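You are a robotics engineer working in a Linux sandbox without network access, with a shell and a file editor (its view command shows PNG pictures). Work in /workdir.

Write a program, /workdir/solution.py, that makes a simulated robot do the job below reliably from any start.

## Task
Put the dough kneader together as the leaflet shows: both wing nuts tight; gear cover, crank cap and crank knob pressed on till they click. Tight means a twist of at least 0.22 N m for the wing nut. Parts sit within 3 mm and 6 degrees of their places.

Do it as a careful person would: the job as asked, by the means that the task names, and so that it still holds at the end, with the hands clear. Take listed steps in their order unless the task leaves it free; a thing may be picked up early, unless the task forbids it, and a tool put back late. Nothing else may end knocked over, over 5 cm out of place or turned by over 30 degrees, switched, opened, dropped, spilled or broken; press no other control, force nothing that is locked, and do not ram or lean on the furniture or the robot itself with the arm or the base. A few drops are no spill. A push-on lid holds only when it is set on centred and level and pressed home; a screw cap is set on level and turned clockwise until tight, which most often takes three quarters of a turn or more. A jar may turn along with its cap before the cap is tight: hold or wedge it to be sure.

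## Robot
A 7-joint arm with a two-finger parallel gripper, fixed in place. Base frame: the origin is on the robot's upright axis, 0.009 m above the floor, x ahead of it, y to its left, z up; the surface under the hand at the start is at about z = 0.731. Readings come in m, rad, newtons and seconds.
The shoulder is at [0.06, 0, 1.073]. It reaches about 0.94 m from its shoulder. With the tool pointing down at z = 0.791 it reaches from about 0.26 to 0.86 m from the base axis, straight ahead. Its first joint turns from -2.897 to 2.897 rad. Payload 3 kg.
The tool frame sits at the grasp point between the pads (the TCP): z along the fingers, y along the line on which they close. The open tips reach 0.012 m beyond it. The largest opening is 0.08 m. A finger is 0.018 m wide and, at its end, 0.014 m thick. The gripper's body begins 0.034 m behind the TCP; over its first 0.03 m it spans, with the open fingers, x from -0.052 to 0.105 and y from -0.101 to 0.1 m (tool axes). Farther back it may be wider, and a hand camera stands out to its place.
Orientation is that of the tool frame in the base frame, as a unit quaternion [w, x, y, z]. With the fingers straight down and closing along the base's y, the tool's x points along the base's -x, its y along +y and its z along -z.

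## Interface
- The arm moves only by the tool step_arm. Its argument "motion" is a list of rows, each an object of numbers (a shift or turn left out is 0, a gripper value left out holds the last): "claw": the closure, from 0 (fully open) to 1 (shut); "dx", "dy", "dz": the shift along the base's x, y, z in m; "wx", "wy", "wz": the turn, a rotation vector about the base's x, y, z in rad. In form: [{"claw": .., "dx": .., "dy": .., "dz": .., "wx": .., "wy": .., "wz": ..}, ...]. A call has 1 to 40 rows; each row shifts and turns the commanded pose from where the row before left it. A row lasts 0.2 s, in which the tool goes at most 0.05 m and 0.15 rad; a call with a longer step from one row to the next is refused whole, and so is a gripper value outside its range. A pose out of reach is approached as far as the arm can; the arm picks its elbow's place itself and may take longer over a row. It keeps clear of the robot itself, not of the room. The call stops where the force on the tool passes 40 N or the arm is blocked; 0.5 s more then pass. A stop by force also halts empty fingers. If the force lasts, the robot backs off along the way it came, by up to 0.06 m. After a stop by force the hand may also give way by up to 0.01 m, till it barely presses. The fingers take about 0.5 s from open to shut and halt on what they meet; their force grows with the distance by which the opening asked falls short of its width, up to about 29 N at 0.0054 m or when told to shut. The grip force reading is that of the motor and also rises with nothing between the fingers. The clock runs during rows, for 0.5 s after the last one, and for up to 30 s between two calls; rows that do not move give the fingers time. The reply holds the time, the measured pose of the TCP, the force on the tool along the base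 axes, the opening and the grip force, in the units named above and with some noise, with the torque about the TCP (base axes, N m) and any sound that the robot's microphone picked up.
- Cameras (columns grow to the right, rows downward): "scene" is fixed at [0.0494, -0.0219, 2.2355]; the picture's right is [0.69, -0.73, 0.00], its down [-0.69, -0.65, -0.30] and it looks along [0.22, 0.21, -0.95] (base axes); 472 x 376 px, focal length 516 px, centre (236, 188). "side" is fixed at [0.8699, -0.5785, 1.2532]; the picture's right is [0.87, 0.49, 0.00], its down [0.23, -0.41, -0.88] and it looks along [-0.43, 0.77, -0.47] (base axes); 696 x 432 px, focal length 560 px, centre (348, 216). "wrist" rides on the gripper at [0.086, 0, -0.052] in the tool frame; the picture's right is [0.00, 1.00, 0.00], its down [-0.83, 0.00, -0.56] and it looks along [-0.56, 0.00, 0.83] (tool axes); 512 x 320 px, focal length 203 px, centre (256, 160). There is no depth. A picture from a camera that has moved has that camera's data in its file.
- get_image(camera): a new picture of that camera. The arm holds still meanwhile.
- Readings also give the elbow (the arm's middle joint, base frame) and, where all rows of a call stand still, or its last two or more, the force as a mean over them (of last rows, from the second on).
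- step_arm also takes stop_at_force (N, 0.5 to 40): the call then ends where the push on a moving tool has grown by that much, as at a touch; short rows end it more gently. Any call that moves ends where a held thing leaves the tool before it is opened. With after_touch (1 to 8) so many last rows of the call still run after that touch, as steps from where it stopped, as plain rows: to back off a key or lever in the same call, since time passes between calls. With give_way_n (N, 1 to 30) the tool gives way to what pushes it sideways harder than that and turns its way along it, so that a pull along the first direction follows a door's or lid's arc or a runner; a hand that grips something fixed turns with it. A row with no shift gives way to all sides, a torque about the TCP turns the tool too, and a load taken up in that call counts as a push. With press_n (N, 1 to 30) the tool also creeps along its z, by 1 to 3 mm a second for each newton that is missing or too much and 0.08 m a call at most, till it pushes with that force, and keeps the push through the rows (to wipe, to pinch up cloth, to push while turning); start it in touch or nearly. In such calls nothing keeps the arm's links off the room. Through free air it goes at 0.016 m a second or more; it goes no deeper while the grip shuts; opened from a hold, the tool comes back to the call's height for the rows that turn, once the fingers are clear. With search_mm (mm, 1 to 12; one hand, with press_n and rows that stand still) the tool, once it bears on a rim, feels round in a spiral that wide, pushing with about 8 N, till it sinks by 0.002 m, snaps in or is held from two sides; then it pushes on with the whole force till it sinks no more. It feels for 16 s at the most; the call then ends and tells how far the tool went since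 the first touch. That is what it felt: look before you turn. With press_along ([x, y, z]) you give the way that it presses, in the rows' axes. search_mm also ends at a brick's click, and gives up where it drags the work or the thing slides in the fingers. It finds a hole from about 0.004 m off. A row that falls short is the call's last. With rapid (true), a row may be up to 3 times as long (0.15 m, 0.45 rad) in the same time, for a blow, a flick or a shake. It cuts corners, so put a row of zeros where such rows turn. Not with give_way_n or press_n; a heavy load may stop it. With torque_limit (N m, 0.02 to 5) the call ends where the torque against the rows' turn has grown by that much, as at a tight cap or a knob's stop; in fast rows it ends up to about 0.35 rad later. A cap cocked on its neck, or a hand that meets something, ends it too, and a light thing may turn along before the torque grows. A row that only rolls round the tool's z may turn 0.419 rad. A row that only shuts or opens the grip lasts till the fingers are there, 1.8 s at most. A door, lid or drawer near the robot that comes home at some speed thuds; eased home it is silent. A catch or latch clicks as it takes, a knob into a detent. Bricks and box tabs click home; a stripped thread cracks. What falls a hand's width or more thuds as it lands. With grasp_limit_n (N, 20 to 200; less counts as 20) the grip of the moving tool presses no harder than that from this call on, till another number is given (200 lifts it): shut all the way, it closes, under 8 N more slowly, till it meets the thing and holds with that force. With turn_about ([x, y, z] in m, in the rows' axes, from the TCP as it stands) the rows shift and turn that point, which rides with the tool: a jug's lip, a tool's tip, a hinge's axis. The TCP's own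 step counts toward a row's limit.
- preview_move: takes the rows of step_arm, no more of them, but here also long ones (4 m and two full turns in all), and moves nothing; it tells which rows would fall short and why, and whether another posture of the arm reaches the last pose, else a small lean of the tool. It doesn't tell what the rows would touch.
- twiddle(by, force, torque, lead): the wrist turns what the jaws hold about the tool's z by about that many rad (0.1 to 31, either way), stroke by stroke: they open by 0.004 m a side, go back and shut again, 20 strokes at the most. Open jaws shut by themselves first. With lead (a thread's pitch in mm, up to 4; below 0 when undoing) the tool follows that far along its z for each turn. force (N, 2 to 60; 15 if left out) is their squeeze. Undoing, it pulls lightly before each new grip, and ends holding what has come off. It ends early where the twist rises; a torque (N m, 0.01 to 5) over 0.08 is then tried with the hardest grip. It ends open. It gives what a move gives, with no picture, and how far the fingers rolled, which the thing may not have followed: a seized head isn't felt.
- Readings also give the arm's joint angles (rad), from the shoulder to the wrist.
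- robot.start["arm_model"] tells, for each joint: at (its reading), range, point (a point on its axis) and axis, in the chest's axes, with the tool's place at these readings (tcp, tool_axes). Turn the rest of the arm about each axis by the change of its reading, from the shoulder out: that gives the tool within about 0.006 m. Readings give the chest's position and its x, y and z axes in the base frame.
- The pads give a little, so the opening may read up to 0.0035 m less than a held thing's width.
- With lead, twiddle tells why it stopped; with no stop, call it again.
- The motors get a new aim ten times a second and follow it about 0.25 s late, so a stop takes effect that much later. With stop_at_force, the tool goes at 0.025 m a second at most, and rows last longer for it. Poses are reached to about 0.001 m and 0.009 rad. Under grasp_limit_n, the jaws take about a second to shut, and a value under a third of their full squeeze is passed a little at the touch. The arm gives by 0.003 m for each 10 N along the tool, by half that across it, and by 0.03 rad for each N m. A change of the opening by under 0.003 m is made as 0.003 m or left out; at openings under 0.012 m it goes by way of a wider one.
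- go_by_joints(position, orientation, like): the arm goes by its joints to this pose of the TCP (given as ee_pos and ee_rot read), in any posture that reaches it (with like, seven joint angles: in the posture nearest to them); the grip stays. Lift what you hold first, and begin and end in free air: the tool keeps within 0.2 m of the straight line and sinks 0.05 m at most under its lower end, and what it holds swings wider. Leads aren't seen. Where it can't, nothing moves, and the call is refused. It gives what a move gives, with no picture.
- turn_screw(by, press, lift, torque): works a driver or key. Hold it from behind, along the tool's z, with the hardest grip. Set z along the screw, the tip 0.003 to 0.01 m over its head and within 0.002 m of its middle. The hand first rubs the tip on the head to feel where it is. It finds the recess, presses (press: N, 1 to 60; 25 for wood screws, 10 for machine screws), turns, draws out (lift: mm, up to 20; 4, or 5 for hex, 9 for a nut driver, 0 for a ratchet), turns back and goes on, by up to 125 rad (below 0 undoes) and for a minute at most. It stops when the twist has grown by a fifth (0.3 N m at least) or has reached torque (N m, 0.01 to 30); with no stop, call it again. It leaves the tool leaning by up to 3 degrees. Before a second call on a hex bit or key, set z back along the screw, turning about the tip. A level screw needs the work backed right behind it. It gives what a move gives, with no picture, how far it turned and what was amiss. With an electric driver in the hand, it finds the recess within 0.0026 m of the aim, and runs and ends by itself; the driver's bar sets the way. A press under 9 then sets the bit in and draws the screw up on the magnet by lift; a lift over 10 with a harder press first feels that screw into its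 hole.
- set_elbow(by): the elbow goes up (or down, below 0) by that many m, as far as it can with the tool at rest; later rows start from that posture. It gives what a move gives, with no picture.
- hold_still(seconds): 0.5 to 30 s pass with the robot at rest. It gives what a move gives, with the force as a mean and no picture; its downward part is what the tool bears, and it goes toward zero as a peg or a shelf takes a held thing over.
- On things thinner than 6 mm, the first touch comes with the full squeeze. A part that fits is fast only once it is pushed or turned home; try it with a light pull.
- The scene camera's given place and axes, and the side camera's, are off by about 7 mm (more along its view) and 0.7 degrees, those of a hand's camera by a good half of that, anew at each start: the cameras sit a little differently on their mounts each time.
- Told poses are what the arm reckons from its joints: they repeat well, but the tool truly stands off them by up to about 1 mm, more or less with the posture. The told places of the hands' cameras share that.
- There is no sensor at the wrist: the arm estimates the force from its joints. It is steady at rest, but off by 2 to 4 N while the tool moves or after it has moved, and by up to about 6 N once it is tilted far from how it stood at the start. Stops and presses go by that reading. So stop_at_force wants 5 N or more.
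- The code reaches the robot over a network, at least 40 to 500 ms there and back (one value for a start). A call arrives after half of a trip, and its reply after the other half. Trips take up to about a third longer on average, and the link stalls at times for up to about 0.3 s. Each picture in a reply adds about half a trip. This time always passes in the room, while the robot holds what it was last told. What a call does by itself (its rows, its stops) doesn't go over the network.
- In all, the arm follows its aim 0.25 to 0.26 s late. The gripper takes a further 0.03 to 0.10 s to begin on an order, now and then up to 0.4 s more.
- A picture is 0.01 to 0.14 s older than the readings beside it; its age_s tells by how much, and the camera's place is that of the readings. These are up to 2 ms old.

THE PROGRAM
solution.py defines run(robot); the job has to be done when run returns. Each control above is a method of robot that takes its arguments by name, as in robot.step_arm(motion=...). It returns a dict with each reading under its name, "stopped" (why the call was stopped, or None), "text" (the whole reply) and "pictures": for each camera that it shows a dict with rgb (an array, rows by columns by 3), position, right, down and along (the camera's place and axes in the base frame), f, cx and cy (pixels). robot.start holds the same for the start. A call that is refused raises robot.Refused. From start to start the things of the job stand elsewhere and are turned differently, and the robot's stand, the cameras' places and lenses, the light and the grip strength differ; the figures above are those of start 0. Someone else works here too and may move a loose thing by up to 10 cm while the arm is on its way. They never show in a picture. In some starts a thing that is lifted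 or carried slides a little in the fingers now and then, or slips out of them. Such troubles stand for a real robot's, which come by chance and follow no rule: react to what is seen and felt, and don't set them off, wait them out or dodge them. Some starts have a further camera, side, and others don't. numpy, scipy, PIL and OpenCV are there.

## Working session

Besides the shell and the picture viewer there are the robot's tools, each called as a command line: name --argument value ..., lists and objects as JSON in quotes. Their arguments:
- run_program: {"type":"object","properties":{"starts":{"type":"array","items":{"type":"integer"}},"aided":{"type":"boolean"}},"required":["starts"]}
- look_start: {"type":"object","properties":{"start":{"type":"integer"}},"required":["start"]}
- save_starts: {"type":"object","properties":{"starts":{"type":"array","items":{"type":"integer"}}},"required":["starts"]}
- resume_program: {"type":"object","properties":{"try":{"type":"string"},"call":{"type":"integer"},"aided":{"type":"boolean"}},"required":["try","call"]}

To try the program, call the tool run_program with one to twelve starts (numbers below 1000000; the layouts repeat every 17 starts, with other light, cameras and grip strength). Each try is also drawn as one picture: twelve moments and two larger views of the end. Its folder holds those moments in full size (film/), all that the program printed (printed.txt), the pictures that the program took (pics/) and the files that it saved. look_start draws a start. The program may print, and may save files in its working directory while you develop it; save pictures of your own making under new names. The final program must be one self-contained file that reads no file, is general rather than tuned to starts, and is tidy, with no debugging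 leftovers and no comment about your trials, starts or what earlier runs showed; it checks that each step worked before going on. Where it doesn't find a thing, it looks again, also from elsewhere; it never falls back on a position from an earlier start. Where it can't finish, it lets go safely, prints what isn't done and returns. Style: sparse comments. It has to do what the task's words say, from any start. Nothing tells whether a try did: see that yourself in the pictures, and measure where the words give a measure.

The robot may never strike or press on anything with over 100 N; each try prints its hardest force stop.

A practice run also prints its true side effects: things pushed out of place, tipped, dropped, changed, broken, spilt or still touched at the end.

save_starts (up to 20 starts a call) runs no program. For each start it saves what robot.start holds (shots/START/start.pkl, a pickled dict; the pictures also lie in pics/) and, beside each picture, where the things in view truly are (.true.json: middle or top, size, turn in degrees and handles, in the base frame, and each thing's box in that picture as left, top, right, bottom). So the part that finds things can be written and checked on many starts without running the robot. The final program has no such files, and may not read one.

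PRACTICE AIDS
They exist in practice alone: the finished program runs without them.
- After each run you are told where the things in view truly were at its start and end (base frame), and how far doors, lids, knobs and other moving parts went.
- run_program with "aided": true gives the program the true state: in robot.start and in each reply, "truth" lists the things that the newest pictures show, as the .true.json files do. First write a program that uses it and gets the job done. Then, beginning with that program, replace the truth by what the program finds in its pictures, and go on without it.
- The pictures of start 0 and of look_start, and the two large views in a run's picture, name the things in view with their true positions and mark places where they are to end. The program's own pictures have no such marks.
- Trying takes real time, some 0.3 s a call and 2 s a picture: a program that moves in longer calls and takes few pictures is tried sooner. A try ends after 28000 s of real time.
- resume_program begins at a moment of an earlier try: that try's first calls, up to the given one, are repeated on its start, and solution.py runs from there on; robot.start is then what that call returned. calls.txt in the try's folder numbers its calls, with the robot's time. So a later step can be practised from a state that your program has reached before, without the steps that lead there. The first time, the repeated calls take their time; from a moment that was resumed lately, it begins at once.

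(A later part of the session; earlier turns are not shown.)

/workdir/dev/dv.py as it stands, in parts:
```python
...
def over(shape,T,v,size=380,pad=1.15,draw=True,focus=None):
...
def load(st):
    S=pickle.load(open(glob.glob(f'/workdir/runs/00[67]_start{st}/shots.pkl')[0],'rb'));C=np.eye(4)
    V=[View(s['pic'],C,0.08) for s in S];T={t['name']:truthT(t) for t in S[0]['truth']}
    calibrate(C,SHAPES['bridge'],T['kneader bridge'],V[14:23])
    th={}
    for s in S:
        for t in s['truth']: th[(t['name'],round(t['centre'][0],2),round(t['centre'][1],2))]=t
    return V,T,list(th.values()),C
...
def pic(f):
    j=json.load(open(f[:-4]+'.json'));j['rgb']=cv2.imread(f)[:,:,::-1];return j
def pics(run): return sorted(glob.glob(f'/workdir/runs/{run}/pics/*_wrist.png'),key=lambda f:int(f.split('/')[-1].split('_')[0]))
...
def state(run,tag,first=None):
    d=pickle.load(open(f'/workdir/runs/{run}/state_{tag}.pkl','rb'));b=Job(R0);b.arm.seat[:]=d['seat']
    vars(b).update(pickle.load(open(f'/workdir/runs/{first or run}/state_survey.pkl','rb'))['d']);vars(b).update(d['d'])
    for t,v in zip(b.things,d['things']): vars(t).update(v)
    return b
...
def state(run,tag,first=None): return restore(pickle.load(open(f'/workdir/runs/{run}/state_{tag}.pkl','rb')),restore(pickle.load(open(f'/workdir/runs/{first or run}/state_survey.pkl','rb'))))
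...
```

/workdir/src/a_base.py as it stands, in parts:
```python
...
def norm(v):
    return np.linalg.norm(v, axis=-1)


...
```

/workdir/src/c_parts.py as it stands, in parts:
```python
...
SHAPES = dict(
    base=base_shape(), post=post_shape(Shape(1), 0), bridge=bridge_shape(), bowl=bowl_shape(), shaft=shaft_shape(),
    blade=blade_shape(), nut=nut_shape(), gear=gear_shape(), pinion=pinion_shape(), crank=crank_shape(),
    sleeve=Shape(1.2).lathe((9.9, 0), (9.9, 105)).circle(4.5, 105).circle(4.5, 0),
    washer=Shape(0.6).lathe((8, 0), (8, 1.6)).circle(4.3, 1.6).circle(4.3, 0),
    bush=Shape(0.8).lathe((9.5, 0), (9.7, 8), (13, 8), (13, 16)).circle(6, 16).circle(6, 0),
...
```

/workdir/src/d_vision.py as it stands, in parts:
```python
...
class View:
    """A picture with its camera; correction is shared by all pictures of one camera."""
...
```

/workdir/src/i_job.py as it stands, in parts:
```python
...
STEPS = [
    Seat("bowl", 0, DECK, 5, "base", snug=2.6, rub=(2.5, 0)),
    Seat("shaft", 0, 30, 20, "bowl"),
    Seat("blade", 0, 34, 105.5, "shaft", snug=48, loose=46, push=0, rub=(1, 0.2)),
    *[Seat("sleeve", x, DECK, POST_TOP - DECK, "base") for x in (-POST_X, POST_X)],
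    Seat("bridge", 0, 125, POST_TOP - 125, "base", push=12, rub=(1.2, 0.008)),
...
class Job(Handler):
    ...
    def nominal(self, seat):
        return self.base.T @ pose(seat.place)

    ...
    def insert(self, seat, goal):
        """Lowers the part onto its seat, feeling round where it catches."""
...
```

View /workdir/tmp/w.png

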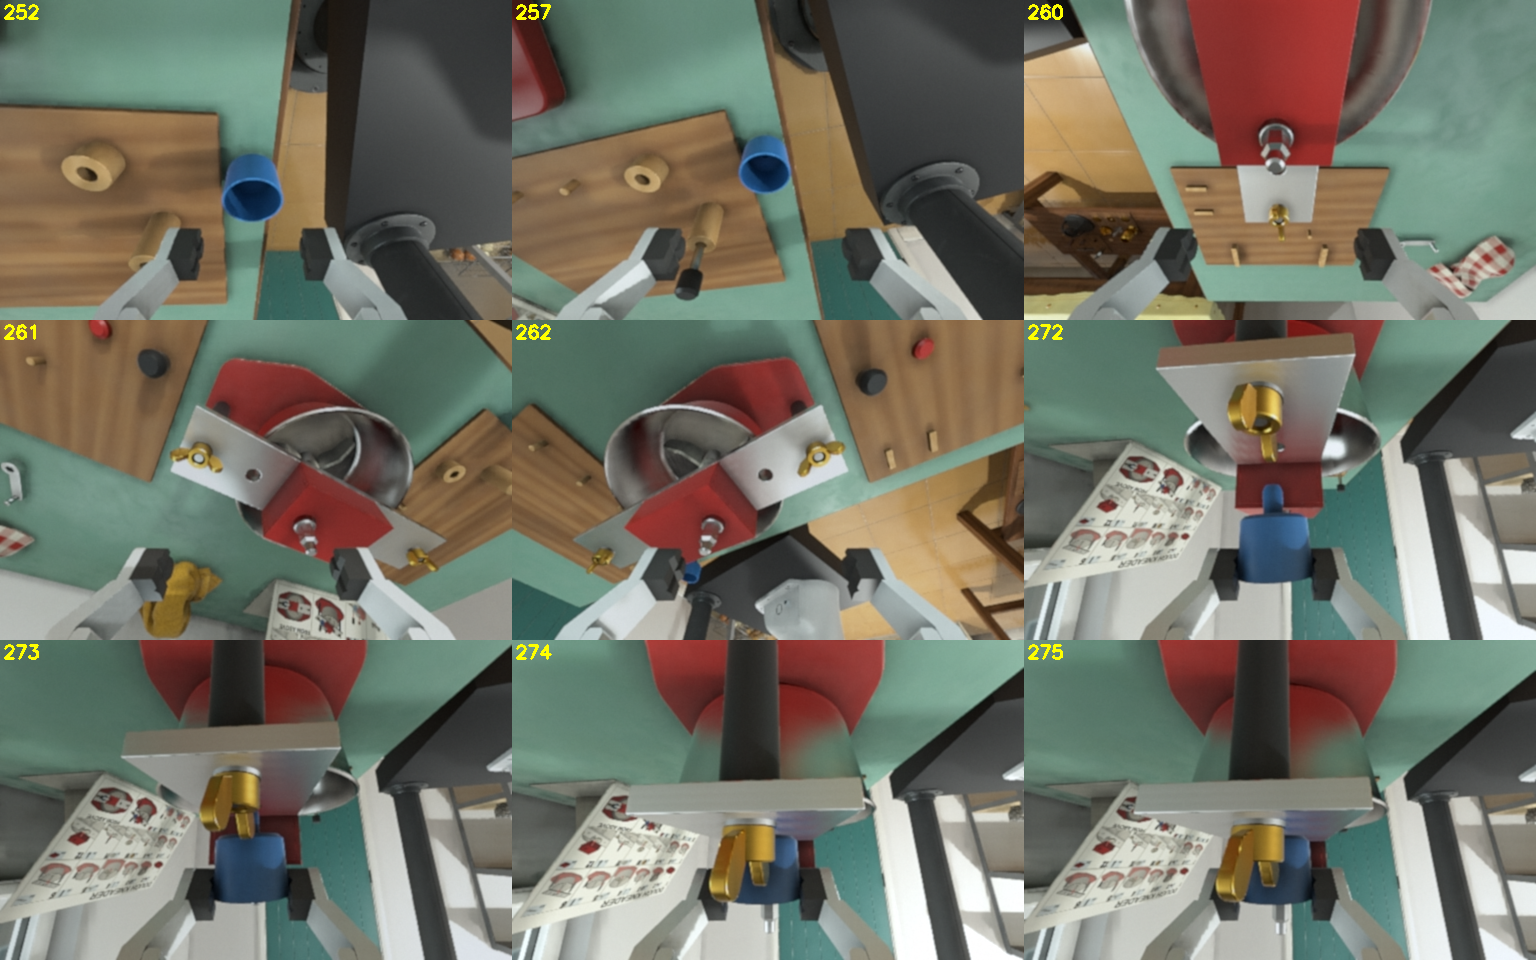

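View /workdir/tmp/w2.png

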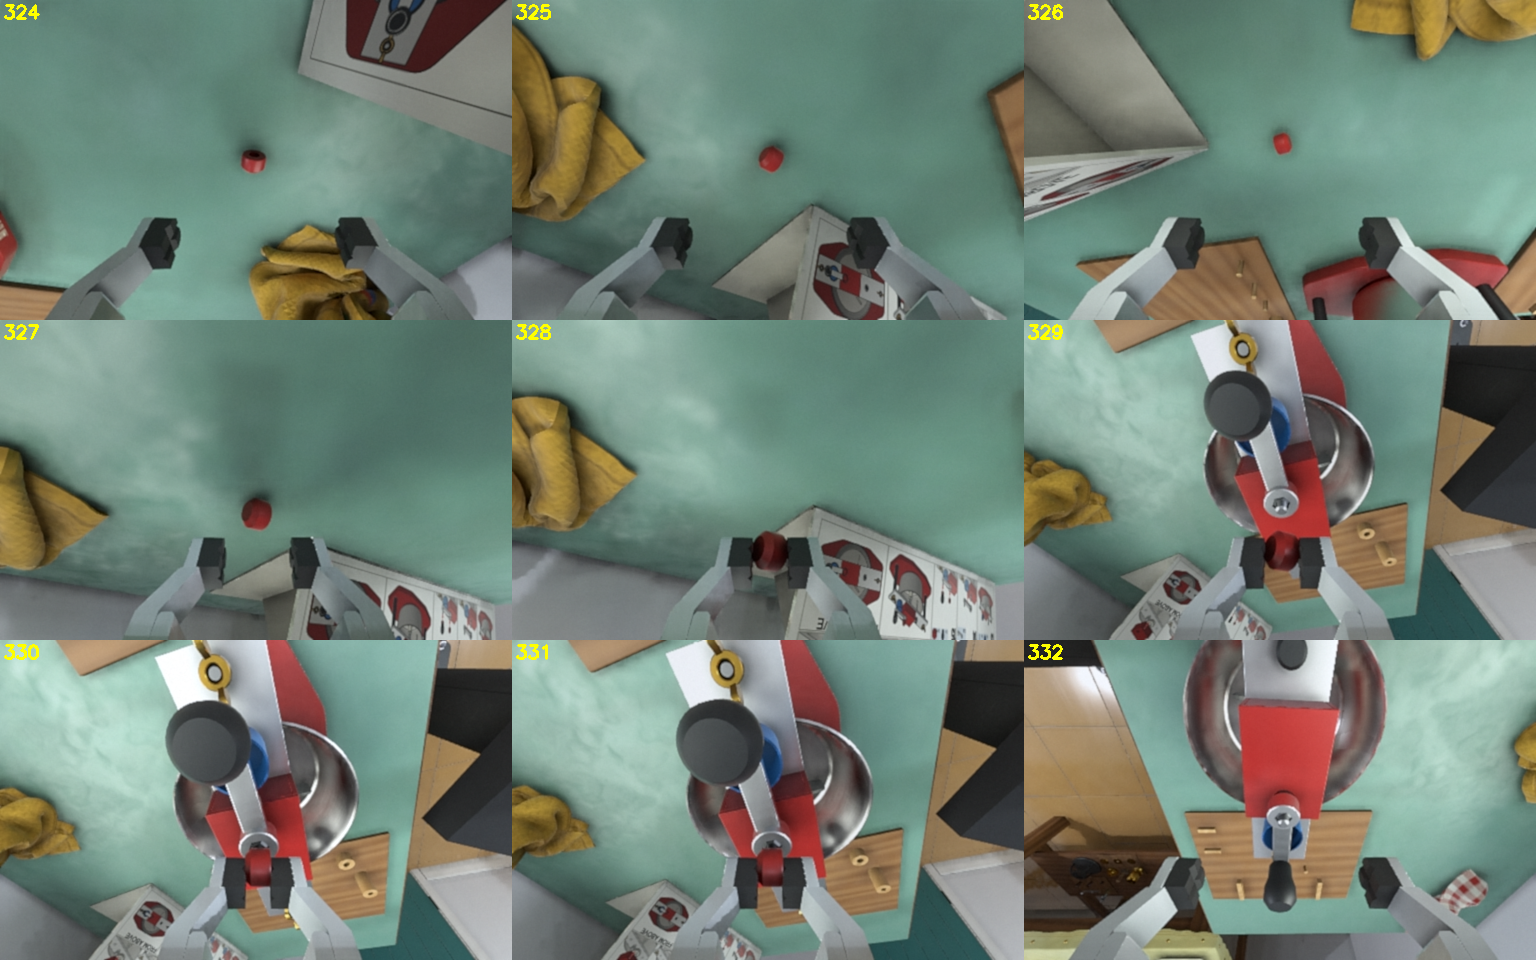

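```bash
cd /workdir && python3 - <<'E'
import sys;sys.path.insert(0,'dev')
from dv import *
b=state('056_start58','13');fs=pics('056_start58');print(len(fs));T=[]
X=b.nominal(STEPS[14])
for k in list(range(276,len(fs))):
    v=View(pic(fs[k]),b.arm.seat,0.08)
    if norm(v.hand[:2,3]-X[:2,3])<.06:
        im=over(SHAPES['dripper'],X,v,300,1.6,draw=False);cv2.putText(im,str(k),(3,18),0,0.6,(0,255,255),2);T.append(im)
T=T[:9]+T[9:12]+T[22:30];T+=[T[0]*0]*(-len(T)%5)
cv2.imwrite('tmp/w.png',np.vstack([np.hstack(T[i:i+5]) for i in range(0,len(T),5)]))
E
awk '/STEP 14/{p=1} p' runs/056_start58/log.txt | awk '/does not sit right/{p=1} p' | head -42 | cut -c1-170; grep -n "dripper\|cap=\|bridge=" src/c_parts.py;  sed -n 1,175p src/e_find.py
```

```text
330
TROUBLE the dripper does not sit right 
  review base [-0.21 -0.25 -0.24] yaw -0.1 tilt [0. 0.] 0.90
  review bridge [  0.58  -0.66 124.63] yaw 0.0 tilt [-0.3  0.1]
  closeup dripper [-0.09  0.03 -0.06] yaw -1.1 tilt [ 0. -0.] 1.00
  rescan dripper [ 74.72   0.97 120.82] yaw -19.8 tilt [0. 0.] 1.00 [1.   1.   0.38 0.49 0.35]
  grasp dripper -1.9 [ -0.    0.  -46.5] yaw 163.2 tilt [0. 0.] cost 0.0 roll 1.79 lean 0 w 35 True
  in place dripper [ 0.33 -0.25  0.16] yaw 0.0 tilt [ 0. -0.] 1.13
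  closed 10.0 0.0333 [-0.6 -0.3  2.4] [-0.07 -0.44  0.25] yaw 0.0 tilt [-0.3  0.2]
   track [-0.2   0.18  0.01] yaw 0.0 tilt [0.2 0.7] [0.93 0.93 0.93 0.25 0.93 0.93] 0.0333
   track [-0.09  0.15 -0.07] yaw 0.0 tilt [0.1 0.5] [0.91 0.91 0.91 0.29 0.91 0.91] 0.0333
  in place bridge [-0.88  1.54  0.02] yaw 0.1 tilt [ 0. -0.] 0.89
   track [-0.06  0.1  -0.07] yaw 0.0 tilt [0.1 0.4] [0.89 0.89 0.89 0.3  0.89 0.89] 0.0333
  settled [ 0.07 -0.17 18.86] yaw 0.3 tilt [-0.1  0.1] [0. 0. 0.]
  lower 0 [-0.07  0.09  3.06] yaw 0.3 tilt [-0.1  0.1] [-0.1  1.2  1.5] stopped in row 12: the force on the tool
  rub [0.49 0.11 2.96] yaw 0.2 tilt [ 0.4 -0.1] [1.  1.2 4.9] 
  lower 1 [ 0.   -0.03  3.26] yaw 0.2 tilt [ 0.4 -0.1] [-0.5  0.9  4. ] stopped in row 5: the force on the tool 
  rub [-0.21 -0.04  3.16] yaw 0.2 tilt [ 0.5 -0.1] [0.1 0.4 3.5] 
  lower 2 [-0.35  0.23  3.26] yaw 0.2 tilt [ 0.5 -0.1] [-0.9  1.3  3.8] stopped in row 5: the force on the tool 
   track [-0.11  0.1   0.23] yaw 0.0 tilt [0.2 0.1] [0.83 0.83 0.83 0.26 0.83 0.83] 0.0333
  lower 3 [-0.14 -0.02  3.46] yaw 0.2 tilt [0.3 0.1] [1.6 2.5 2.4] stopped in row 6: the force on the tool 
  rub [-0.14 -0.03  3.46] yaw 0.2 tilt [ 0.3 -0. ] [1.  0.6 5.7] 
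  lower 4 [-0.28  0.9   3.26] yaw 0.2 tilt [ 0.4 -0.1] [1.7 0.1 2.7] stopped in row 6: the force on the tool 
   track [-0.26  0.11  0.72] yaw 0.0 tilt [ 0.2 -0.5] [0.84 0.84 0.84 0.25 0.82 0.84] 0.0333
  lower 5 [-0.81  0.11  4.05] yaw 0.2 tilt [ 0.2 -0.1] [0.9 0.4 3. ] stopped in row 6: the force on the tool 
  rub [-1.02  0.55  3.85] yaw 0.2 tilt [0.3 0.1] [2.  0.4 4. ] 
  lower 6 [0.51 0.89 3.95] yaw 0.2 tilt [0.4 0.1] [-0.2  0.6  1.7] stopped in row 5: the force on the tool 
   track [-0.51  0.14  0.97] yaw 0.0 tilt [ 0.2 -0.9] [0.82 0.82 0.85 0.27 0.81 0.83] 0.0333
  lower 7 [-0.69  1.87  4.02] yaw 0.1 tilt [ 0.2 -0.2] [0.5 1.4 2. ] stopped in row 5: the force on the tool 
  rub [-1.34  1.87  4.01] yaw 0.2 tilt [ 0.3 -0.1] [0.9 0.2 4. ] 
  lower 8 [-0.69 -0.05  3.91] yaw 0.2 tilt [ 0.3 -0.1] [-0.4 -0.3  3.6] stopped in row 4: the force on the tool 
   track [-0.12  0.08  0.48] yaw 0.0 tilt [ 0.2 -0.8] [0.79 0.79 0.79 0.26 0.78 0.8 ] 0.0333
TROUBLE the dripper does not go in 
  spot [ 49.45 216.51   7.51] yaw 175.6 tilt [-11.3  52.4] 3.5 hand lean 54
   tight [-15.81   0.    11.31] yaw -0.0 tilt [ 0. -0.]
  review base [ 0.27  0.2  -0.28] yaw 0.1 tilt [0. 0.] 0.91
  review bridge [  0.56  -0.88 124.63] yaw -0.2 tilt [-0.3  0.1]
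  closeup dripper [ 0.38  0.12 -2.4 ] yaw -2.2 tilt [-2.9 -0.8] 0.93
  rescan dripper [ 47.73 216.     6.84] yaw 171.7 tilt [-8.1 53.3] 0.93 [0.93 0.31 0.39 0.92 0.31]
  grasp dripper -1.4 [ -5.09  -0.   -46.16] yaw 162.9 tilt [0.  7.7] cost 0.0 roll -1.21 lean 45 w 35 True
   tight [-11.82  -0.    11.82] yaw 0.0 tilt [ 0. -0.]
  in place dripper [-0.18 -0.31  0.07] yaw 0.0 tilt [ 0. -0.] 1.07
  closed 10.0 0.034 [ 0.5 -2.6  2.7] [-0.02  0.3  -0.49] yaw 0.1 tilt [-0.2 -0.2]
76:    base=base_shape(), post=post_shape(Shape(1), 0), bridge=bridge_shape(), bowl=bowl_shape(), shaft=shaft_shape(),
82:    dripper=Shape(1).lathe((3.4, 0), (4.4, 4, 0), (4.4, 17.5), (17, 17.5), (17.5, 44), (16.3, 44), (16, 19, 0),
86:    cap=Shape(0.7).lathe((9, 0), (9, 8.5), (6, 12)).circle(3.7, 0),
92:             dripper=Shape(9).lathe((12, 0), (12, 15)), rod=Shape(9).lathe((12, 0), (12, 45)),
93:             bridge=Shape(9).prism(rectangle(-80, -70, 28), -12, 0).prism(rectangle(70, 80, 28), -12, 0))
137:    Kind("dripper", "blue", 0.78, 0, [(0, 32, 14)], (0, 8, 16)),


# ---------------------------------------------------------------- searching pictures

def ramp(values, low, high):
    return np.clip((values - low) / (high - low), 0, 1)


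def level_grid(frame, xs, ys, cell):
    x, y = np.meshgrid(np.arange(*xs, cell), np.arange(*ys, cell))
    return apply(frame, np.dstack([x, y, 0 * x])).astype(np.float32)


def hue_of(view):
    """How warm, how yellow and how light each pixel is."""
    r, g, b = cv2.split(np.log(cv2.GaussianBlur(view.rgb, (0, 0), 0.6) + np.float32(8)))
    light = np.maximum(np.maximum(r, g), b) - np.median(g[::4, ::4])
    return cv2.merge([r - g - view.cast[0], g - b - view.cast[1], light])


def cast_of(view):
    """The colour cast of a picture, as the grey fingers show it."""
    inner = np.s_[3:-14, 3:-3]
    return np.median(hue_of(view)[inner][view.free[inner] == 0, :2], 0) - np.float32((0.01, 0.06))


def tint_map(view, tint):
    """From 0 to 1 for each pixel: how well its colour agrees with the tint."""
    if tint not in view.tints:
        warm, yellow, light = cv2.split(hue_of(view))
        if tint == "red":
            agrees = ramp(warm - yellow, 0.15, 0.35) * ramp(warm, 0.2, 0.45)
        elif tint == "brass":
            agrees = ramp(yellow - warm, 0.15, 0.35) * ramp(yellow, 0.3, 0.5)
        elif tint == "blue":
            agrees = ramp(-yellow, 0.05, 0.25) * ramp(-warm, 0.15, 0.35)
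        elif tint == "black":
            agrees = ramp(-light, -0.3, 0.5) * ramp(-np.hypot(warm - 0.06, yellow - 0.06) - 0.2 * light, -0.24, -0.1)
        elif tint == "edgy":
            steepness = np.sqrt(sum(((slope * SLOPE_UNIT) ** 2).sum(-1) for slope in view.slopes))
            agrees = ramp(cv2.GaussianBlur(steepness.clip(0, 20), (0, 0), 2.2), 2, 8)
        else:
            agrees = ramp(-np.hypot(warm - 0.06, 0.7 * (yellow - 0.08)), -0.22, -0.1)
            darkest = -0.3 if tint == "white" else -1
            agrees = 0.3 + 0.7 * agrees if tint == "steel" else agrees * ramp(light, darkest, 0.2)
        view.tints[tint] = (agrees * 255).astype(np.uint8)
    return view.tints[tint] / np.float32(255)


def silhouette(view, placed):
    mask = np.zeros_like(view.free)
    for shape, T in placed:
        faces = apply(T, shape.faces)
        ahead = (apply(inv(view.camera), faces)[..., 2] > 0.02).all(1)
        for face in np.round(view.project(faces[ahead]) * 8).astype(np.int32):
            cv2.fillConvexPoly(mask, face, 255, cv2.LINE_8, 3)
    return mask


def worth(view, points):
    """How well the view shows these places: near and steep is best."""
    way = view.camera[:3, 3] - points
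    return (sample(view.free, view.project(points)) == 255) * np.maximum(way[..., 2], 0) / norm(way) ** 3


def best_views(views, kind, place, count):
    around = place + at_height(polygon(kind.span, 6), 0)
    merits = [worth(view, np.r_[around, [place]]).sum() for view in views]
    return [views[k] for k in np.argsort(merits)[::-1][:count] if merits[k] > 0]


def ridges(image, half):
    """What belongs to straight lines that are longer than twice half."""
    strokes = [cv2.line(np.zeros((2 * half + 1,) * 2, np.uint8), half - end, half + end, 1)
               for end in np.round(polygon(half, 32)[:16]).astype(int)]
    return np.max([cv2.morphologyEx(image, cv2.MORPH_OPEN, stroke) for stroke in strokes], 0)


def likely_places(kind, views, grid, rest=np.eye(4)):
    """The places of a level grid above which the kind's tint shows in all views, best first, and how well."""
    cell, heights = norm(grid[0, 1] - grid[0, 0]), apply(rest, kind.spots)[:, 2] + kind.floors.mean()
    total, weights = np.zeros((2, len(heights)) + grid.shape[:2])
    for view in views:
        agrees, unexplained = tint_map(view, kind.tint), view.unexplained()
        if kind.tint in ("white", "silver", "steel", "black") and kind.blob < 25 * MM:
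            agrees = agrees * tint_map(view, "edgy")
        for k, height in enumerate(heights):
            uv = view.project(grid + UP * height)
            known = sample(unexplained, uv) < 128
            weight = worth(view, grid + UP * height) * np.where(known, 0.2, 1)
            share = cv2.GaussianBlur(sample(agrees, uv) * ~known, (0, 0), 0.5 * kind.blob / cell)
            total[k] += weight * np.sqrt(share)
            weights[k] += weight
    shares = (total / (weights + 3)) ** 2
    blobs = [share - cv2.GaussianBlur(share, (0, 0), 1.5 * kind.span / cell) for share in shares]
    merit = np.prod(np.maximum(blobs, 0), 0) ** (1 / len(heights))
    merit -= ridges(merit.astype(np.float32), int(max(1.6 * kind.size, 0.022) / cell))
    peaks = (merit == maximum_filter(merit, int(2 * kind.blob / cell) + 3)) & (merit > 0.01)
    peaks &= norm(grid[..., :2] - SHOULDER[:2]) < 0.97
    order = np.argsort(-merit[peaks])
    return grid[peaks][order], merit[peaks][order]


def edge_maps(view, low, high, slop):
    """For eight directions: whether an edge lies within slop pixels, in a window of the picture."""
    gx, gy = (slope[low[1]:high[1], low[0]:high[0]] * SLOPE_UNIT for slope in view.slopes)
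    xx, xy, yy = ((a * b).sum(-1) for a, b in ((gx, gx), (gx, gy), (gy, gy)))
    maps = []
    for angle in np.arange(8) * np.pi / 8:
        c, s = np.float32(heading(angle)[:2])
        across = xx * c * c + 2 * xy * c * s + yy * s * s
        quality = across / (4 * (xx + yy) - 3 * across + 16)
        maps.append(cv2.GaussianBlur(cv2.dilate(quality, np.ones((2 * int(slop) + 1,) * 2)), (0, 0), 0.4 + slop / 2))
    maps = np.array(maps)
    return maps - 0.5 * maps.mean(0)


def scan(kind, poses, shifts, views, slop):
    """Tries every pose at every shift and gives each pose at its best shift, best first."""
    totals, counts = np.zeros((len(poses), len(shifts))), np.full(len(poses), 8.0)
    middle = apply(poses[0], kind.middle)
    room = box_corners(middle + shifts.min(0) - kind.size, middle + shifts.max(0) + kind.size)
    for view in views:
        corners = np.clip(view.project(room), 0, view.free.shape[::-1]).astype(int)
        low, high = corners.min(0), corners.max(0)
        if (high - low).min() < 6:
            continue
        maps = edge_maps(view, low, high, slop * view.f / norm(view.camera[:3, 3] - middle))
        for k, T in enumerate(poses):
            line = Outline(kind.shape, T, view, most=140)
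            if len(line.points) > 5:
                _, normals, weight = line.draw(T)
                ways = np.round(np.arctan2(normals[:, 1], normals[:, 0]) * 8 / np.pi).astype(int) % 8
                uv = view.project(apply(T, line.points) + shifts[:, None])
                uv = np.clip(uv - low + 0.5, 0, high - low - 1).astype(int)
                totals[k] += maps[ways, uv[..., 1], uv[..., 0]] @ weight
                counts[k] += weight.sum()
    return [pose(shifts[totals[k].argmax()]) @ poses[k] for k in np.argsort(-totals.max(1) / counts)]


def tint_share(kind, T, views):
    masks = [(silhouette(view, [(kind.shape, T)]) & view.free) > 0 for view in views]
    return sum(tint_map(view, kind.tint)[mask].sum() for view, mask in zip(views, masks)) / (np.sum(masks) + 1)


def merit_of(kind, T, views):
    """Near 1 where the pictures show this kind at T."""
    lines = outlines(kind.shape, T, views)
    chance = np.median([match(lines, T, aside) for aside in polygon(24, 6)])
    edges = (match(lines, T) - 0.6 * chance) / kind.typical * ramp(sum(line.share for line in lines), 0, 0.5)
    askew = min(abs(norm(tilt_of(T)) - norm(tilt_of(rest))) for rest in kind.rests)
    posture = ramp(askew, 1.3, 0.35) * (1 if T[2, 2] > 0.9 else 0.92)
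    return edges * posture * ramp(tint_share(kind, T, views), -0.2, 0.35)


def evidence(kind, T, views):
    """Grows with every edge that the pose explains and shrinks with every one that it makes up."""
    return sum(np.dot(line.support(T, 0), (1, -0.3)) for line in outlines(kind.shape, T, views))


def refine(kind, T, views, blur):
    about = pose(apply(T, kind.middle))
    rough, tries = np.geomspace(blur, 1.5, 2 + int(blur / 2)), []
    for tilt, bonus in ((0, 0.02), (15, 0)):
        moved, _ = fit(kind.shape, T, views, (15, 15, 9, tilt, tilt, 15), rough, about)
        moved, edges = fit(kind.shape, moved, views, (4, 4, 3, tilt / 3, tilt / 3, 9), (1.5, 1, 0.7, 0.7), about)
        tries.append((moved, edges + bonus))
    T, _ = max(tries, key=second)
    return T, merit_of(kind, T, views)


def identify(kind, place, views, rest):
    """The best pose of the kind, resting in that way near a place on the table, and its merit."""
    rest = pose(-apply(rest, kind.middle) * (1, 1, 0)) @ rest
    views = best_views(views, kind, place + apply(rest, kind.middle), 4)
```

View /workdir/tmp/w.png

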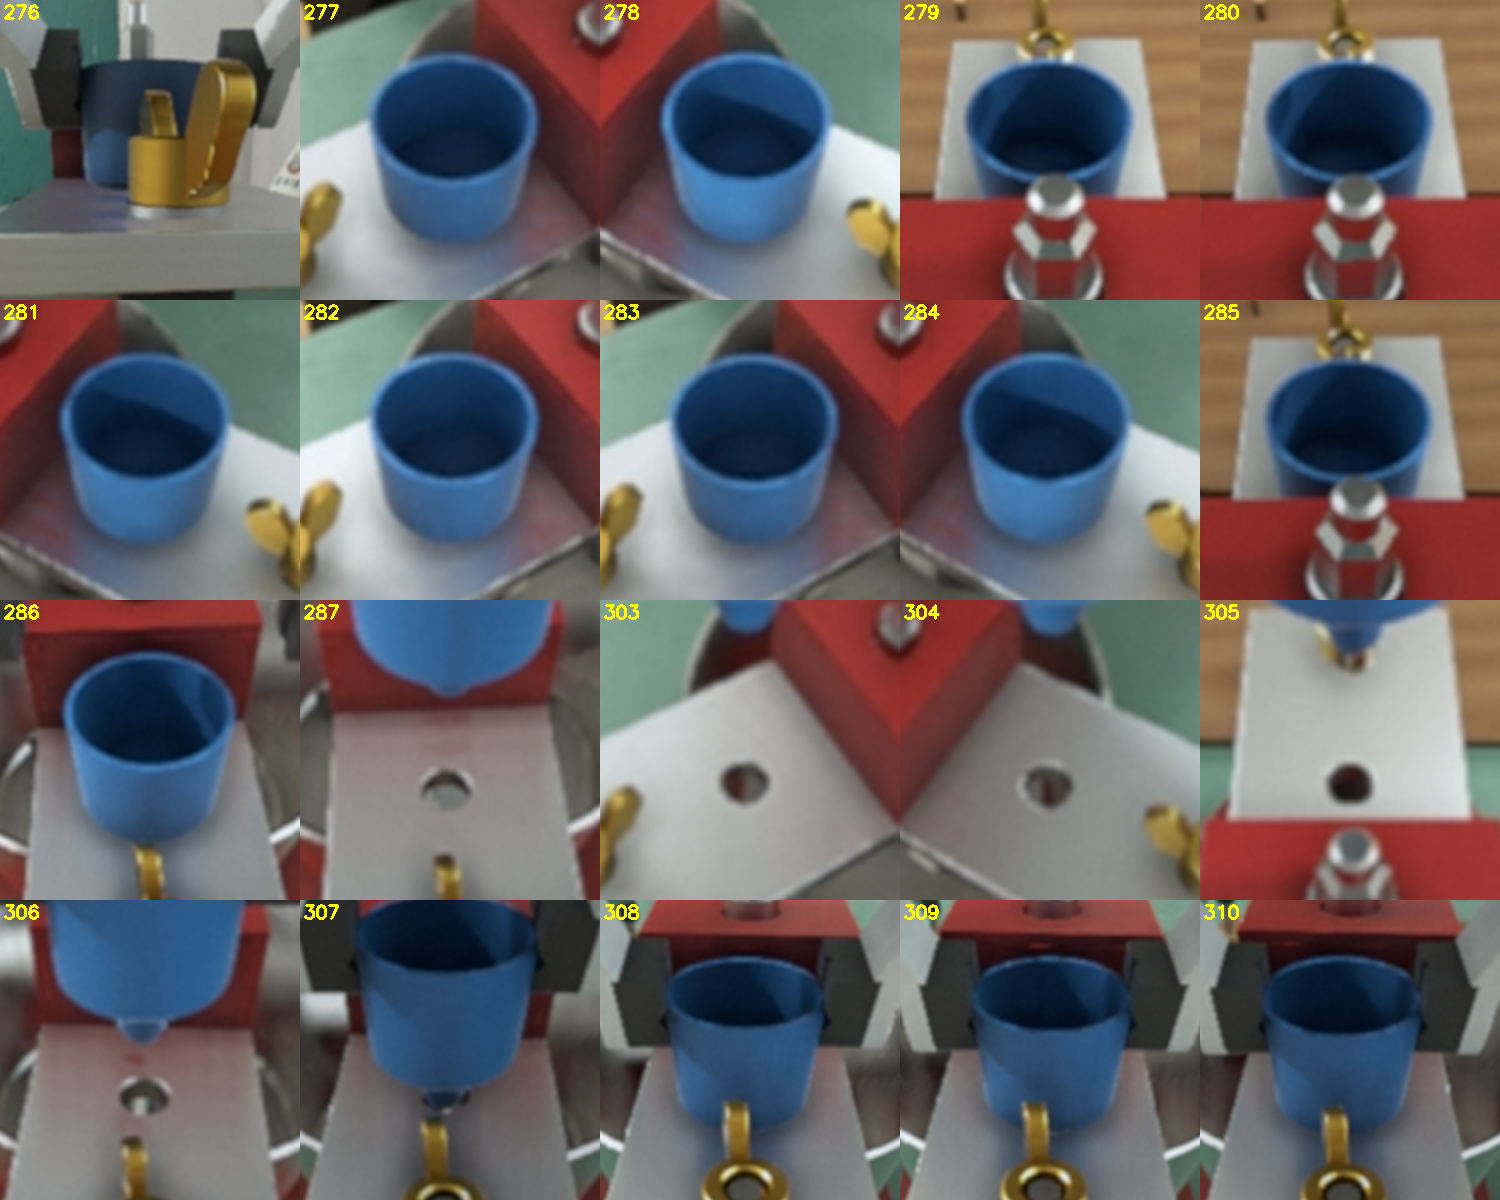

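```bash
cd /workdir && for r in 030_start58 056_start24 056_start143 051_start126 051_start127 051_start128; do echo $r; awk '/grasp dripper/{p=1} /PLACED dripper/{print;p=0} p' runs/$r/log.txt | grep "lower\|press\|rub\|PLACED\|review dripper" | cut -c1-150; done; awk '/STEP 10/{p=1} /STEP 11/{p=0} p' runs/056_start58/log.txt | cut -c1-170; sed -n 1,75p src/c_parts.py; sed -n 95,151p src/c_parts.py; sed -n 175,215p src/e_find.py
```

```text
030_start58
  lower 0 [-0.32  0.19  0.92] yaw 0.3 tilt [0.2 0.1] [0.1 0.6 2.1] stopped in row 12: the force on the tool
  press 8 [-0.72  0.14  1.26] yaw 0.3 tilt [0.2 0.8] [ 0.1 -0.8 10.3] 
  review dripper [ 75.43  -0.29 119.03] yaw 23.8 tilt [ 0. -0.] 1.00
  PLACED dripper [-1.07  0.13  1.53] 5.726088482248216e-08 1.0049024278151024
056_start24
  lower 0 [ 0.23 -0.11  0.63] yaw -0.1 tilt [-0.1 -0.2] [ 0.  -0.5 -1.9] stopped in row 13: the force on the tool
  press 8 [0.86 0.75 0.28] yaw -0.1 tilt [ 0.  -0.3] [-1.6 -3.2  8.6] 
  review dripper [ 75.92   1.33 118.29] yaw 34.6 tilt [ 0. -0.] 0.99
  PLACED dripper [-0.16  0.77  0.79] 5.738141340140596e-08 0.9938396049828119
056_start143
  lower 0 [-0.07  0.3   0.49] yaw -0.4 tilt [0.2 0.1] [-0.9 -0.8  0.7] stopped in row 13: the force on the tool
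  press 8 [-0.42  0.88  0.21] yaw -0.4 tilt [0.8 0.9] [-1.3 -2.6  7.7] 
  review dripper [ 75.19  -0.31 117.97] yaw 33.5 tilt [ 0. -0.] 1.03
  PLACED dripper [-0.24  0.38  0.47] 5.729911865872844e-08 1.0287510326720115
051_start126
  lower 0 [0.22 0.26 1.22] yaw 0.3 tilt [-0.1  0. ] [ 1.6  0.1 -1. ] stopped in row 12: the force on the tool
  press 8 [0.17 0.77 0.78] yaw 0.5 tilt [ 0.3 -0.2] [2.4 2.1 9.3] 
  review dripper [ 76.91   1.   117.98] yaw -55.0 tilt [ 0. -0.] 1.01
  PLACED dripper [ 0.26 -0.68  0.48] 5.726511586600472e-08 1.0092597368723861
051_start127
  lower 0 [ 0.3  -0.21  0.34] yaw 0.2 tilt [-0.2  0.1] [ 1.3 -0.1  0.7] stopped in row 13: the force on the tool
  press 8 [0.38 1.08 0.56] yaw 0.2 tilt [1.8 0.2] [-0.9 -1.7  9.2] 
  review dripper [ 74.3    1.12 118.06] yaw 105.2 tilt [1.2 1.3] 1.01
  PLACED dripper [0.14 0.65 0.55] 1.8034128301335655 1.0061830353713
051_start128
  lower 0 [-0.45  0.25  0.8 ] yaw 0.2 tilt [-0.2  0.2] [ 3.8  1.8 -0.7] stopped in row 13: the force on the tool
  press 8 [0.59 1.15 0.95] yaw 0.2 tilt [ 0.7 -0. ] [ 1.8 -0.5  8.2] 
  review dripper [ 74.71   0.   118.07] yaw 73.4 tilt [ 0. -0.] 1.02
  PLACED dripper [-0.46  1.15  0.57] 5.730223330617254e-08 1.0155190658807065
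STEP 10 bush None
  review base [0.01 0.5  0.47] yaw 0.0 tilt [ 0. -0.] 0.85
  review bridge [  0.55  -0.12 124.63] yaw -0.4 tilt [-0.3  0.1]
  review shaft [-0.6   0.44 30.29] yaw -62.9 tilt [ 0. -0.] 0.86
  closeup bush [ 0.17  0.23 -1.13] yaw -7.2 tilt [0. 0.] 1.03
  grasp bush -0.9 [ -0.   0. -21.] yaw -62.5 tilt [ 0. -0.] cost 0.0 roll 0.01 lean 0 w 26 True
  in place bush [ 0.1   0.69 -0.14] yaw 0.0 tilt [ 0. -0.] 1.08
  closed 10.0 0.0248 [ 1.2 -0.4  2. ] [-0.05  0.14  0.36] yaw -0.1 tilt [0.1 0.2]
   track [0.31 0.03 0.3 ] yaw 0.0 tilt [ 0.1 -1.7] [0.75 0.75 0.75 0.25 0.75 0.75] 0.0248
   track [0.58 0.09 0.07] yaw 0.0 tilt [-0.1 -1.8] [0.72 0.72 0.74 0.4  0.74 0.73] 0.0248
  in place bridge [-0.17 -0.26  0.2 ] yaw 0.1 tilt [ 0. -0.] 1.05
   track [ 0.26 -0.03  0.86] yaw -0.0 tilt [-0.   1.4] [0.77 0.78 0.79 0.32 0.78 0.79] 0.0248
  settled [-0.64  1.34 37.65] yaw 0.0 tilt [-0.   0.1] [-1.01  0.79  0.  ]
  lower 0 [0.57 0.91 0.25] yaw 0.0 tilt [ 0.5 -0.2] [-0.5 -0.8  0.9] stopped in row 19: the force on the tool
   track [0.12 0.08 1.08] yaw -0.0 tilt [0.1 3.8] [0.7  0.64 0.7  0.42 0.7  0.7 ] 0.0248
  press 12 [0.28 0.2  0.38] yaw 0.1 tilt [-1.5  0.9] [-1.5 -3.7 11.3] 
  review base [ 0.14 -0.1  -0.03] yaw 0.0 tilt [0. 0.] 0.84
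  review bridge [  0.42  -0.11 124.63] yaw -0.4 tilt [-0.3  0.1]
  review bush [ -0.88   0.02 125.55] yaw 43.9 tilt [-4.5  3.1] 0.89
  review shaft [-0.72  0.57 30.4 ] yaw -65.2 tilt [ 0. -0.] 0.69
  PLACED bush [-0.4   1.19  0.49] 5.508239414948505 0.893450596019419
== state 10 call 661 pic 198 t 1201.6 cpu 87 MB 263 22:32:47
POST_X, PIN_X, ROD_X, DRIPPER_X, CRANK_ARM = 120, 33, -56, 76, 64
DECK = 20
BRIDGE_TOP = 133
POST_TOP = 142.6


def post_shape(shape, x):
    return shape.lathe((4, DECK), (4, 129), (4, POST_TOP - 2), (3, POST_TOP), x=x)


def base_shape():
    quarter = np.array([(139.7, 39.7), (137, 47.5), (130.5, 54), (66, 82), (55, 84.7)])
    half = np.r_[quarter, quarter[::-1] * (-1, 1)]
    shape = Shape(3).prism(np.r_[half, -half], 4, DECK - 0.7)
    shape.lathe((62.4, DECK), (62.4, 24.3), (56.4, 24.3), (56.4, DECK), sides=32)
    return post_shape(post_shape(shape, POST_X), -POST_X)


def bridge_shape():
    shape = Shape(2.5).prism(rectangle(-135, 135, 29), 0, 8).lathe((3.9, 8), (3.9, 28), (3, 29.5), x=PIN_X)
    for x, r in ((-POST_X, 4.6), (ROD_X, 4.5), (0, 10), (DRIPPER_X, 6), (POST_X, 4.6)):
        shape.circle(r, 8, x).circle(r, 0, x)
    return shape


def bowl_shape():
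    wall = (55, 0), (55, 6, 0), (66, 6, 0), (70.2, 11), (84.7, 90.4), (82.2, 90.4), (68.8, 9.8)
    return Shape(2).lathe(*wall, sides=40).lathe((3.7, 9.8), (3.7, 27.5, 0), (2.4, 29))


def shaft_shape():
    rings = [at_height(hexagon(flats), z) for flats, z in ((10, 24), (10, 127), (7.4, 130))]
    return Shape(1).lathe((11, 0), (11, 24)).circle(4.2, 0).loft(*rings)


def blade_shape():
    shape = Shape(1.2).lathe((11, 20.5), (11, 49.5)).socket(49.5).socket(20.5)
    for angle in np.arange(3) * TURN / 3 - 0.015:
        shape.fin([(11, 0.3), (35.3, 0.3), (35.3, 28.3), (11, 28.3)], 4, angle=angle)
        shape.fin([(0, 0.3), (21, 0.3), (23.8, 3), (23.8, 19), (21, 21.8), (0, 28.3)], 4,
                  35.3 * heading(angle)[:2], angle + 0.49)
    return shape


def nut_shape():
    shape = Shape(0.7).lathe((7.9, 0), (7.9, 9.8)).circle(4.3, 9.8).circle(4.3, 0)
    for angle in (0, np.pi):
        shape.fin([(7.5, 1), (14, 4.7), (17.8, 12.5), (17.5, 15.8), (13.8, 17.9), (10.7, 17.3), (7.5, 11.2)], 3.7,
                  angle=angle)
    return shape


def gear_shape():
    shape = Shape(2.5).prism(cog(22, [(19.7, 1.8), (22, 1.3), (24, 0.5)]), 0, 8)
    return shape.every(0.6).lathe((11, 8), (11, 18)).socket(18).socket(0)


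def pinion_shape():
    shape = Shape(1.4).prism(cog(10, [(7.5, 1.2), (10, 1.3), (12, 0.5)], TURN / 20), 8, 16).every(0.7)
    shape.lathe((7.4, 0), (7.4, 8, 0)).lathe((7.4, 16, 0), (7.4, 35.4)).circle(4.2, 0)
    return shape.prism(hexagon(10), 36, 47.2).lathe((3.5, 49), (3.5, 56), (2.7, 57))


def cover_shape():
    inner, outer = rectangle(-27, 48.4, 26.3), rectangle(-29.6, 51, 28.9)
    shape = Shape(1.5).loft(at_height(inner, 29), at_height(inner, 0), at_height(outer, 0), at_height(outer, 31.5))
    return shape.circle(8, 31.5, PIN_X).circle(8, 29, PIN_X)


def crank_shape():
    shape = Shape(0.9).lathe((11, 0), (11, 13)).socket(13).socket(0).prism(rectangle(8, CRANK_ARM, 7), 0, 8)
    return shape.lathe((7.5, 0), (7.5, 8), (4, 8), (4, 26), (3, 27), x=CRANK_ARM)


SHAPES = dict(

def resting_poses(shape, period, two_faced):
    """The ways in which the shape can lie on a table, upright first."""
    planes, centre = ConvexHull(shape.cloud).equations, shape.cloud.mean(0)
    feet = centre - planes[:, :3] * (planes @ np.r_[centre, 1])[:, None]
    stable = (feet @ planes[:, :3].T + planes[:, 3]).max(1) < 0.2 * MM
    heights = norm(feet - centre)
    stable &= heights < 4.8 * heights.min()
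    rests = [np.eye(4)]
    for up in -planes[stable, :3]:
        side = wrap(np.arctan2(up[1], up[0]), period) if period > 1.5 else 0
        up = heading(side) * norm(up[:2]) + UP * (abs(up[2]) if two_faced else up[2])
        if all(norm(rest[2, :3] - up) > 0.25 for rest in rests):
            T = pose(turn=heading(side - np.pi / 2) * np.arccos(np.clip(up[2], -1, 1)))
            rests.append(shift(z=-apply(T, shape.cloud)[:, 2].min()) @ T)
    return rests


class Kind:
    """period: the turn that leaves it alike (0 if round). spots: balls (x, z, r) that show its tint.
    typical: the share of its edges that pictures show. tipping: the tilt at which it falls over."""

    def __init__(self, name, tint, typical, period, spots, floors=(0, 8)):
        self.name, self.shape, self.tint, self.period, self.typical = name, SHAPES[name], tint, period, typical
        self.spots = np.array([(x, 0, z) for x, z, _ in spots]) * MM
        self.blob = np.mean([r for _, _, r in spots]) * MM
        self.middle = self.spots.mean(0)
        self.floors = np.array(floors) * MM
        self.size = norm(self.shape.cloud - self.middle).max()
        self.span = norm((self.shape.cloud - self.middle)[:, :2]).max()
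        self.rests = resting_poses(self.shape, period, name in ("sleeve", "washer"))
        cloud = self.shape.cloud - self.shape.cloud.mean(0)
        foot = cloud[cloud[:, 2] < cloud[:, 2].min() + 1 * MM]
        self.tipping = np.arctan2((foot[:, :2] @ polygon(1, 12).T).max(0).min(), -foot[0, 2])


KINDS = {kind.name: kind for kind in (
    Kind("base", "red", 0.68, np.pi, [(0, 19, 80)], (-30, -20, -10, 0, 10, 20, 30)),
    Kind("bridge", "silver", 0.78, TURN, [(0, 8, 28)], (0, 8, 20)),
    Kind("bowl", "steel", 0.64, 0, [(0, 80, 70)]),
    Kind("cover", "red", 0.75, TURN, [(11, 20, 26)]),
    Kind("sleeve", "black", 0.74, 0, [(0, 20, 8), (0, 60, 8), (0, 95, 8)]),
    Kind("dripper", "blue", 0.78, 0, [(0, 32, 14)], (0, 8, 16)),
    Kind("blade", "white", 0.63, TURN / 3, [(0, 36, 11)]),
    Kind("crank", "silver", 0.63, TURN, [(32, 6, 7)]),
    Kind("gear", "white", 0.48, TURN / 22, [(0, 8, 20)]),
    Kind("knob", "black", 0.69, 0, [(0, 22, 11)]),
    Kind("bush", "brass", 0.74, 0, [(0, 12, 11)]),
    Kind("cap", "red", 0.72, 0, [(0, 7, 7)]),
    Kind("nut", "brass", 0.54, np.pi, [(0, 8, 8)]),
    Kind("rod", "black", 0.55, 0, [(0, 73, 7)]),
    Kind("shaft", "steel", 0.61, TURN / 6, [(0, 22, 8), (0, 60, 5), (0, 95, 5), (0, 126, 5)]),
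    Kind("pinion", "steel", 0.41, TURN / 10, [(0, 14, 10), (0, 40, 6)]),
    Kind("washer", "steel", 0.7, 0, [(0, 1, 7)], (0, 8, 16)),
)}


    views = best_views(views, kind, place + apply(rest, kind.middle), 4)
    span = norm(apply(rest, kind.shape.cloud)[:, :2]).max()
    step = max(span / 14, 1.3 * MM)
    period = kind.period if abs(rest[2, 2]) > 0.999 else TURN
    turns = max(1, int(np.ceil(period * span / step / 2.5)))
    poses = [standing(place, k * period / turns) @ rest for k in range(turns)]
    across = np.arange(-10, 11) * step
    shifts = np.array([(x, y, z) for x in across for y in across for z in kind.floors])
    best = scan(kind, poses, shifts, views, step / 2)[:2]
    return max((refine(kind, T, views, 2 + step / 2 / MM) for T in best), key=second)


def levelled(kind, T, views):
    """The pose in close views; a tilt that is too small to be seen counts as none."""
    T, _ = fit(kind.shape, T, views, (2, 2, 2, 3, 3, 3 if kind.period else 0), (1.5, 1, 0.7, 0.7))
    if norm(tilt_of(T)) * kind.size > 0.7 * MM:
        return T
    level = standing(apply(T, kind.middle), yaw_of(T)) @ pose(-kind.middle)
    return fit(kind.shape, level, views, (1, 1, 1, 0, 0, 3 if kind.period else 0), (1, 0.7))[0]


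def keyed(kind, T, views):
    """Turns a toothed wheel by whole teeth till its hexagon agrees."""
    shape = HEXES[kind.name]
    tries = [fit(shape, T @ spin(angle), views, (0.2, 0.2, 0.2, 0, 0, 15)) for angle in np.arange(4) * TURN / 24]
    seen = yaw_of(inv(T) @ max(tries, key=second)[0])
    log('   keyed', np.degrees(wrap(seen - np.arange(0, 3.1, kind.period), TURN / 6)), np.array([m for _, m in tries]))
    return T @ spin(min(np.arange(0, 3.1, kind.period), key=lambda angle: abs(wrap(seen - angle, TURN / 6))))


def depth_in(mask):
    return cv2.distanceTransform(mask.astype(np.uint8), cv2.DIST_L2, 3) * Ground.CELL


def opened(mask, r):
    """The mask without what is narrower than a disc of radius r."""
    return mask & (depth_in(depth_in(mask) < r) < 1.4 * r)


class Ground:
    """A map round the base: bare table, wooden boards and foreign things such as the leaflet."""
```

```bash
cd /workdir && grep -n "^# .*press_n" runs/056_start58/texts.txt | awk '$2>760' | head -4; python3 - <<'E'
import json,glob
for f in glob.glob('/workdir/shots/[0-3]/pics/*.true.json'):
    j=json.load(open(f))
    for t in (j if isinstance(j,list) else j.get('things',j)):
        if 'dripper' in t['name']: print(t)
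E
```

```text
9005:# 883 step_arm {'motion': 6, 'press_n': 8, 'press_along': [0, 0, -1]} 
9389:# 920 step_arm {'motion': 27, 'press_n': 5, 'press_along': [0, 0, -1]} 
9434:# 923 step_arm {'motion': 27, 'press_n': 5, 'press_along': [0, 0, -1]} 
9509:# 929 step_arm {'motion': 27, 'press_n': 5, 'press_along': [0, 0, -1]} 
{'name': 'water dripper', 'centre': [0.236, 0.463, 0.753], 'size': [0.036, 0.034, 0.044], 'yaw': 23.0, 'tilt': 0, 'foot_top_z': [0.731, 0.776]}
{'name': 'water dripper', 'centre': [0.236, 0.463, 0.753], 'size': [0.036, 0.034, 0.044], 'yaw': 23.0, 'tilt': 0, 'foot_top_z': [0.731, 0.776], 'box': [271, 210, 290, 235]}
{'name': 'water dripper', 'centre': [0.236, 0.463, 0.753], 'size': [0.036, 0.034, 0.044], 'yaw': 23.0, 'tilt': 0, 'foot_top_z': [0.731, 0.776], 'box': [220, 239, 232, 253]}
{'name': 'water dripper', 'centre': [0.099, 0.421, 0.768], 'size': [0.036, 0.034, 0.044], 'yaw': 68.0, 'tilt': 0, 'foot_top_z': [0.746, 0.79]}
{'name': 'water dripper', 'centre': [0.099, 0.421, 0.768], 'size': [0.036, 0.034, 0.044], 'yaw': 68.0, 'tilt': 0, 'foot_top_z': [0.746, 0.79], 'box': [304, 166, 320, 187]}
{'name': 'water dripper', 'centre': [0.099, 0.421, 0.768], 'size': [0.036, 0.034, 0.044], 'yaw': 68.0, 'tilt': 0, 'foot_top_z': [0.746, 0.79], 'box': [172, 256, 185, 269]}
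{'name': 'water dripper', 'centre': [0.105, 0.458, 0.761], 'size': [0.036, 0.034, 0.044], 'yaw': 4.0, 'tilt': 0, 'foot_top_z': [0.739, 0.783]}
{'name': 'water dripper', 'centre': [0.105, 0.458, 0.761], 'size': [0.036, 0.034, 0.044], 'yaw': 4.0, 'tilt': 0, 'foot_top_z': [0.739, 0.783], 'box': [265, 135, 280, 155]}
{'name': 'water dripper', 'centre': [0.105, 0.458, 0.761], 'size': [0.036, 0.034, 0.044], 'yaw': 4.0, 'tilt': 0, 'foot_top_z': [0.739, 0.783], 'box': [123, 215, 137, 229]}
{'name': 'water dripper', 'centre': [0.297, 0.206, 0.767], 'size': [0.036, 0.034, 0.044], 'yaw': -156.0, 'tilt': 0, 'foot_top_z': [0.745, 0.789], 'box': [396, 0, 428, 6]}
{'name': 'water dripper', 'centre': [0.297, 0.206, 0.767], 'size': [0.036, 0.034, 0.044], 'yaw': -156.0, 'tilt': 0, 'foot_top_z': [0.745, 0.789], 'box': [245, 229, 264, 254]}
{'name': 'water dripper', 'centre': [0.297, 0.206, 0.767], 'size': [0.036, 0.034, 0.044], 'yaw': -156.0, 'tilt': 0, 'foot_top_z': [0.745, 0.789], 'box': [213, 132, 225, 145]}
```

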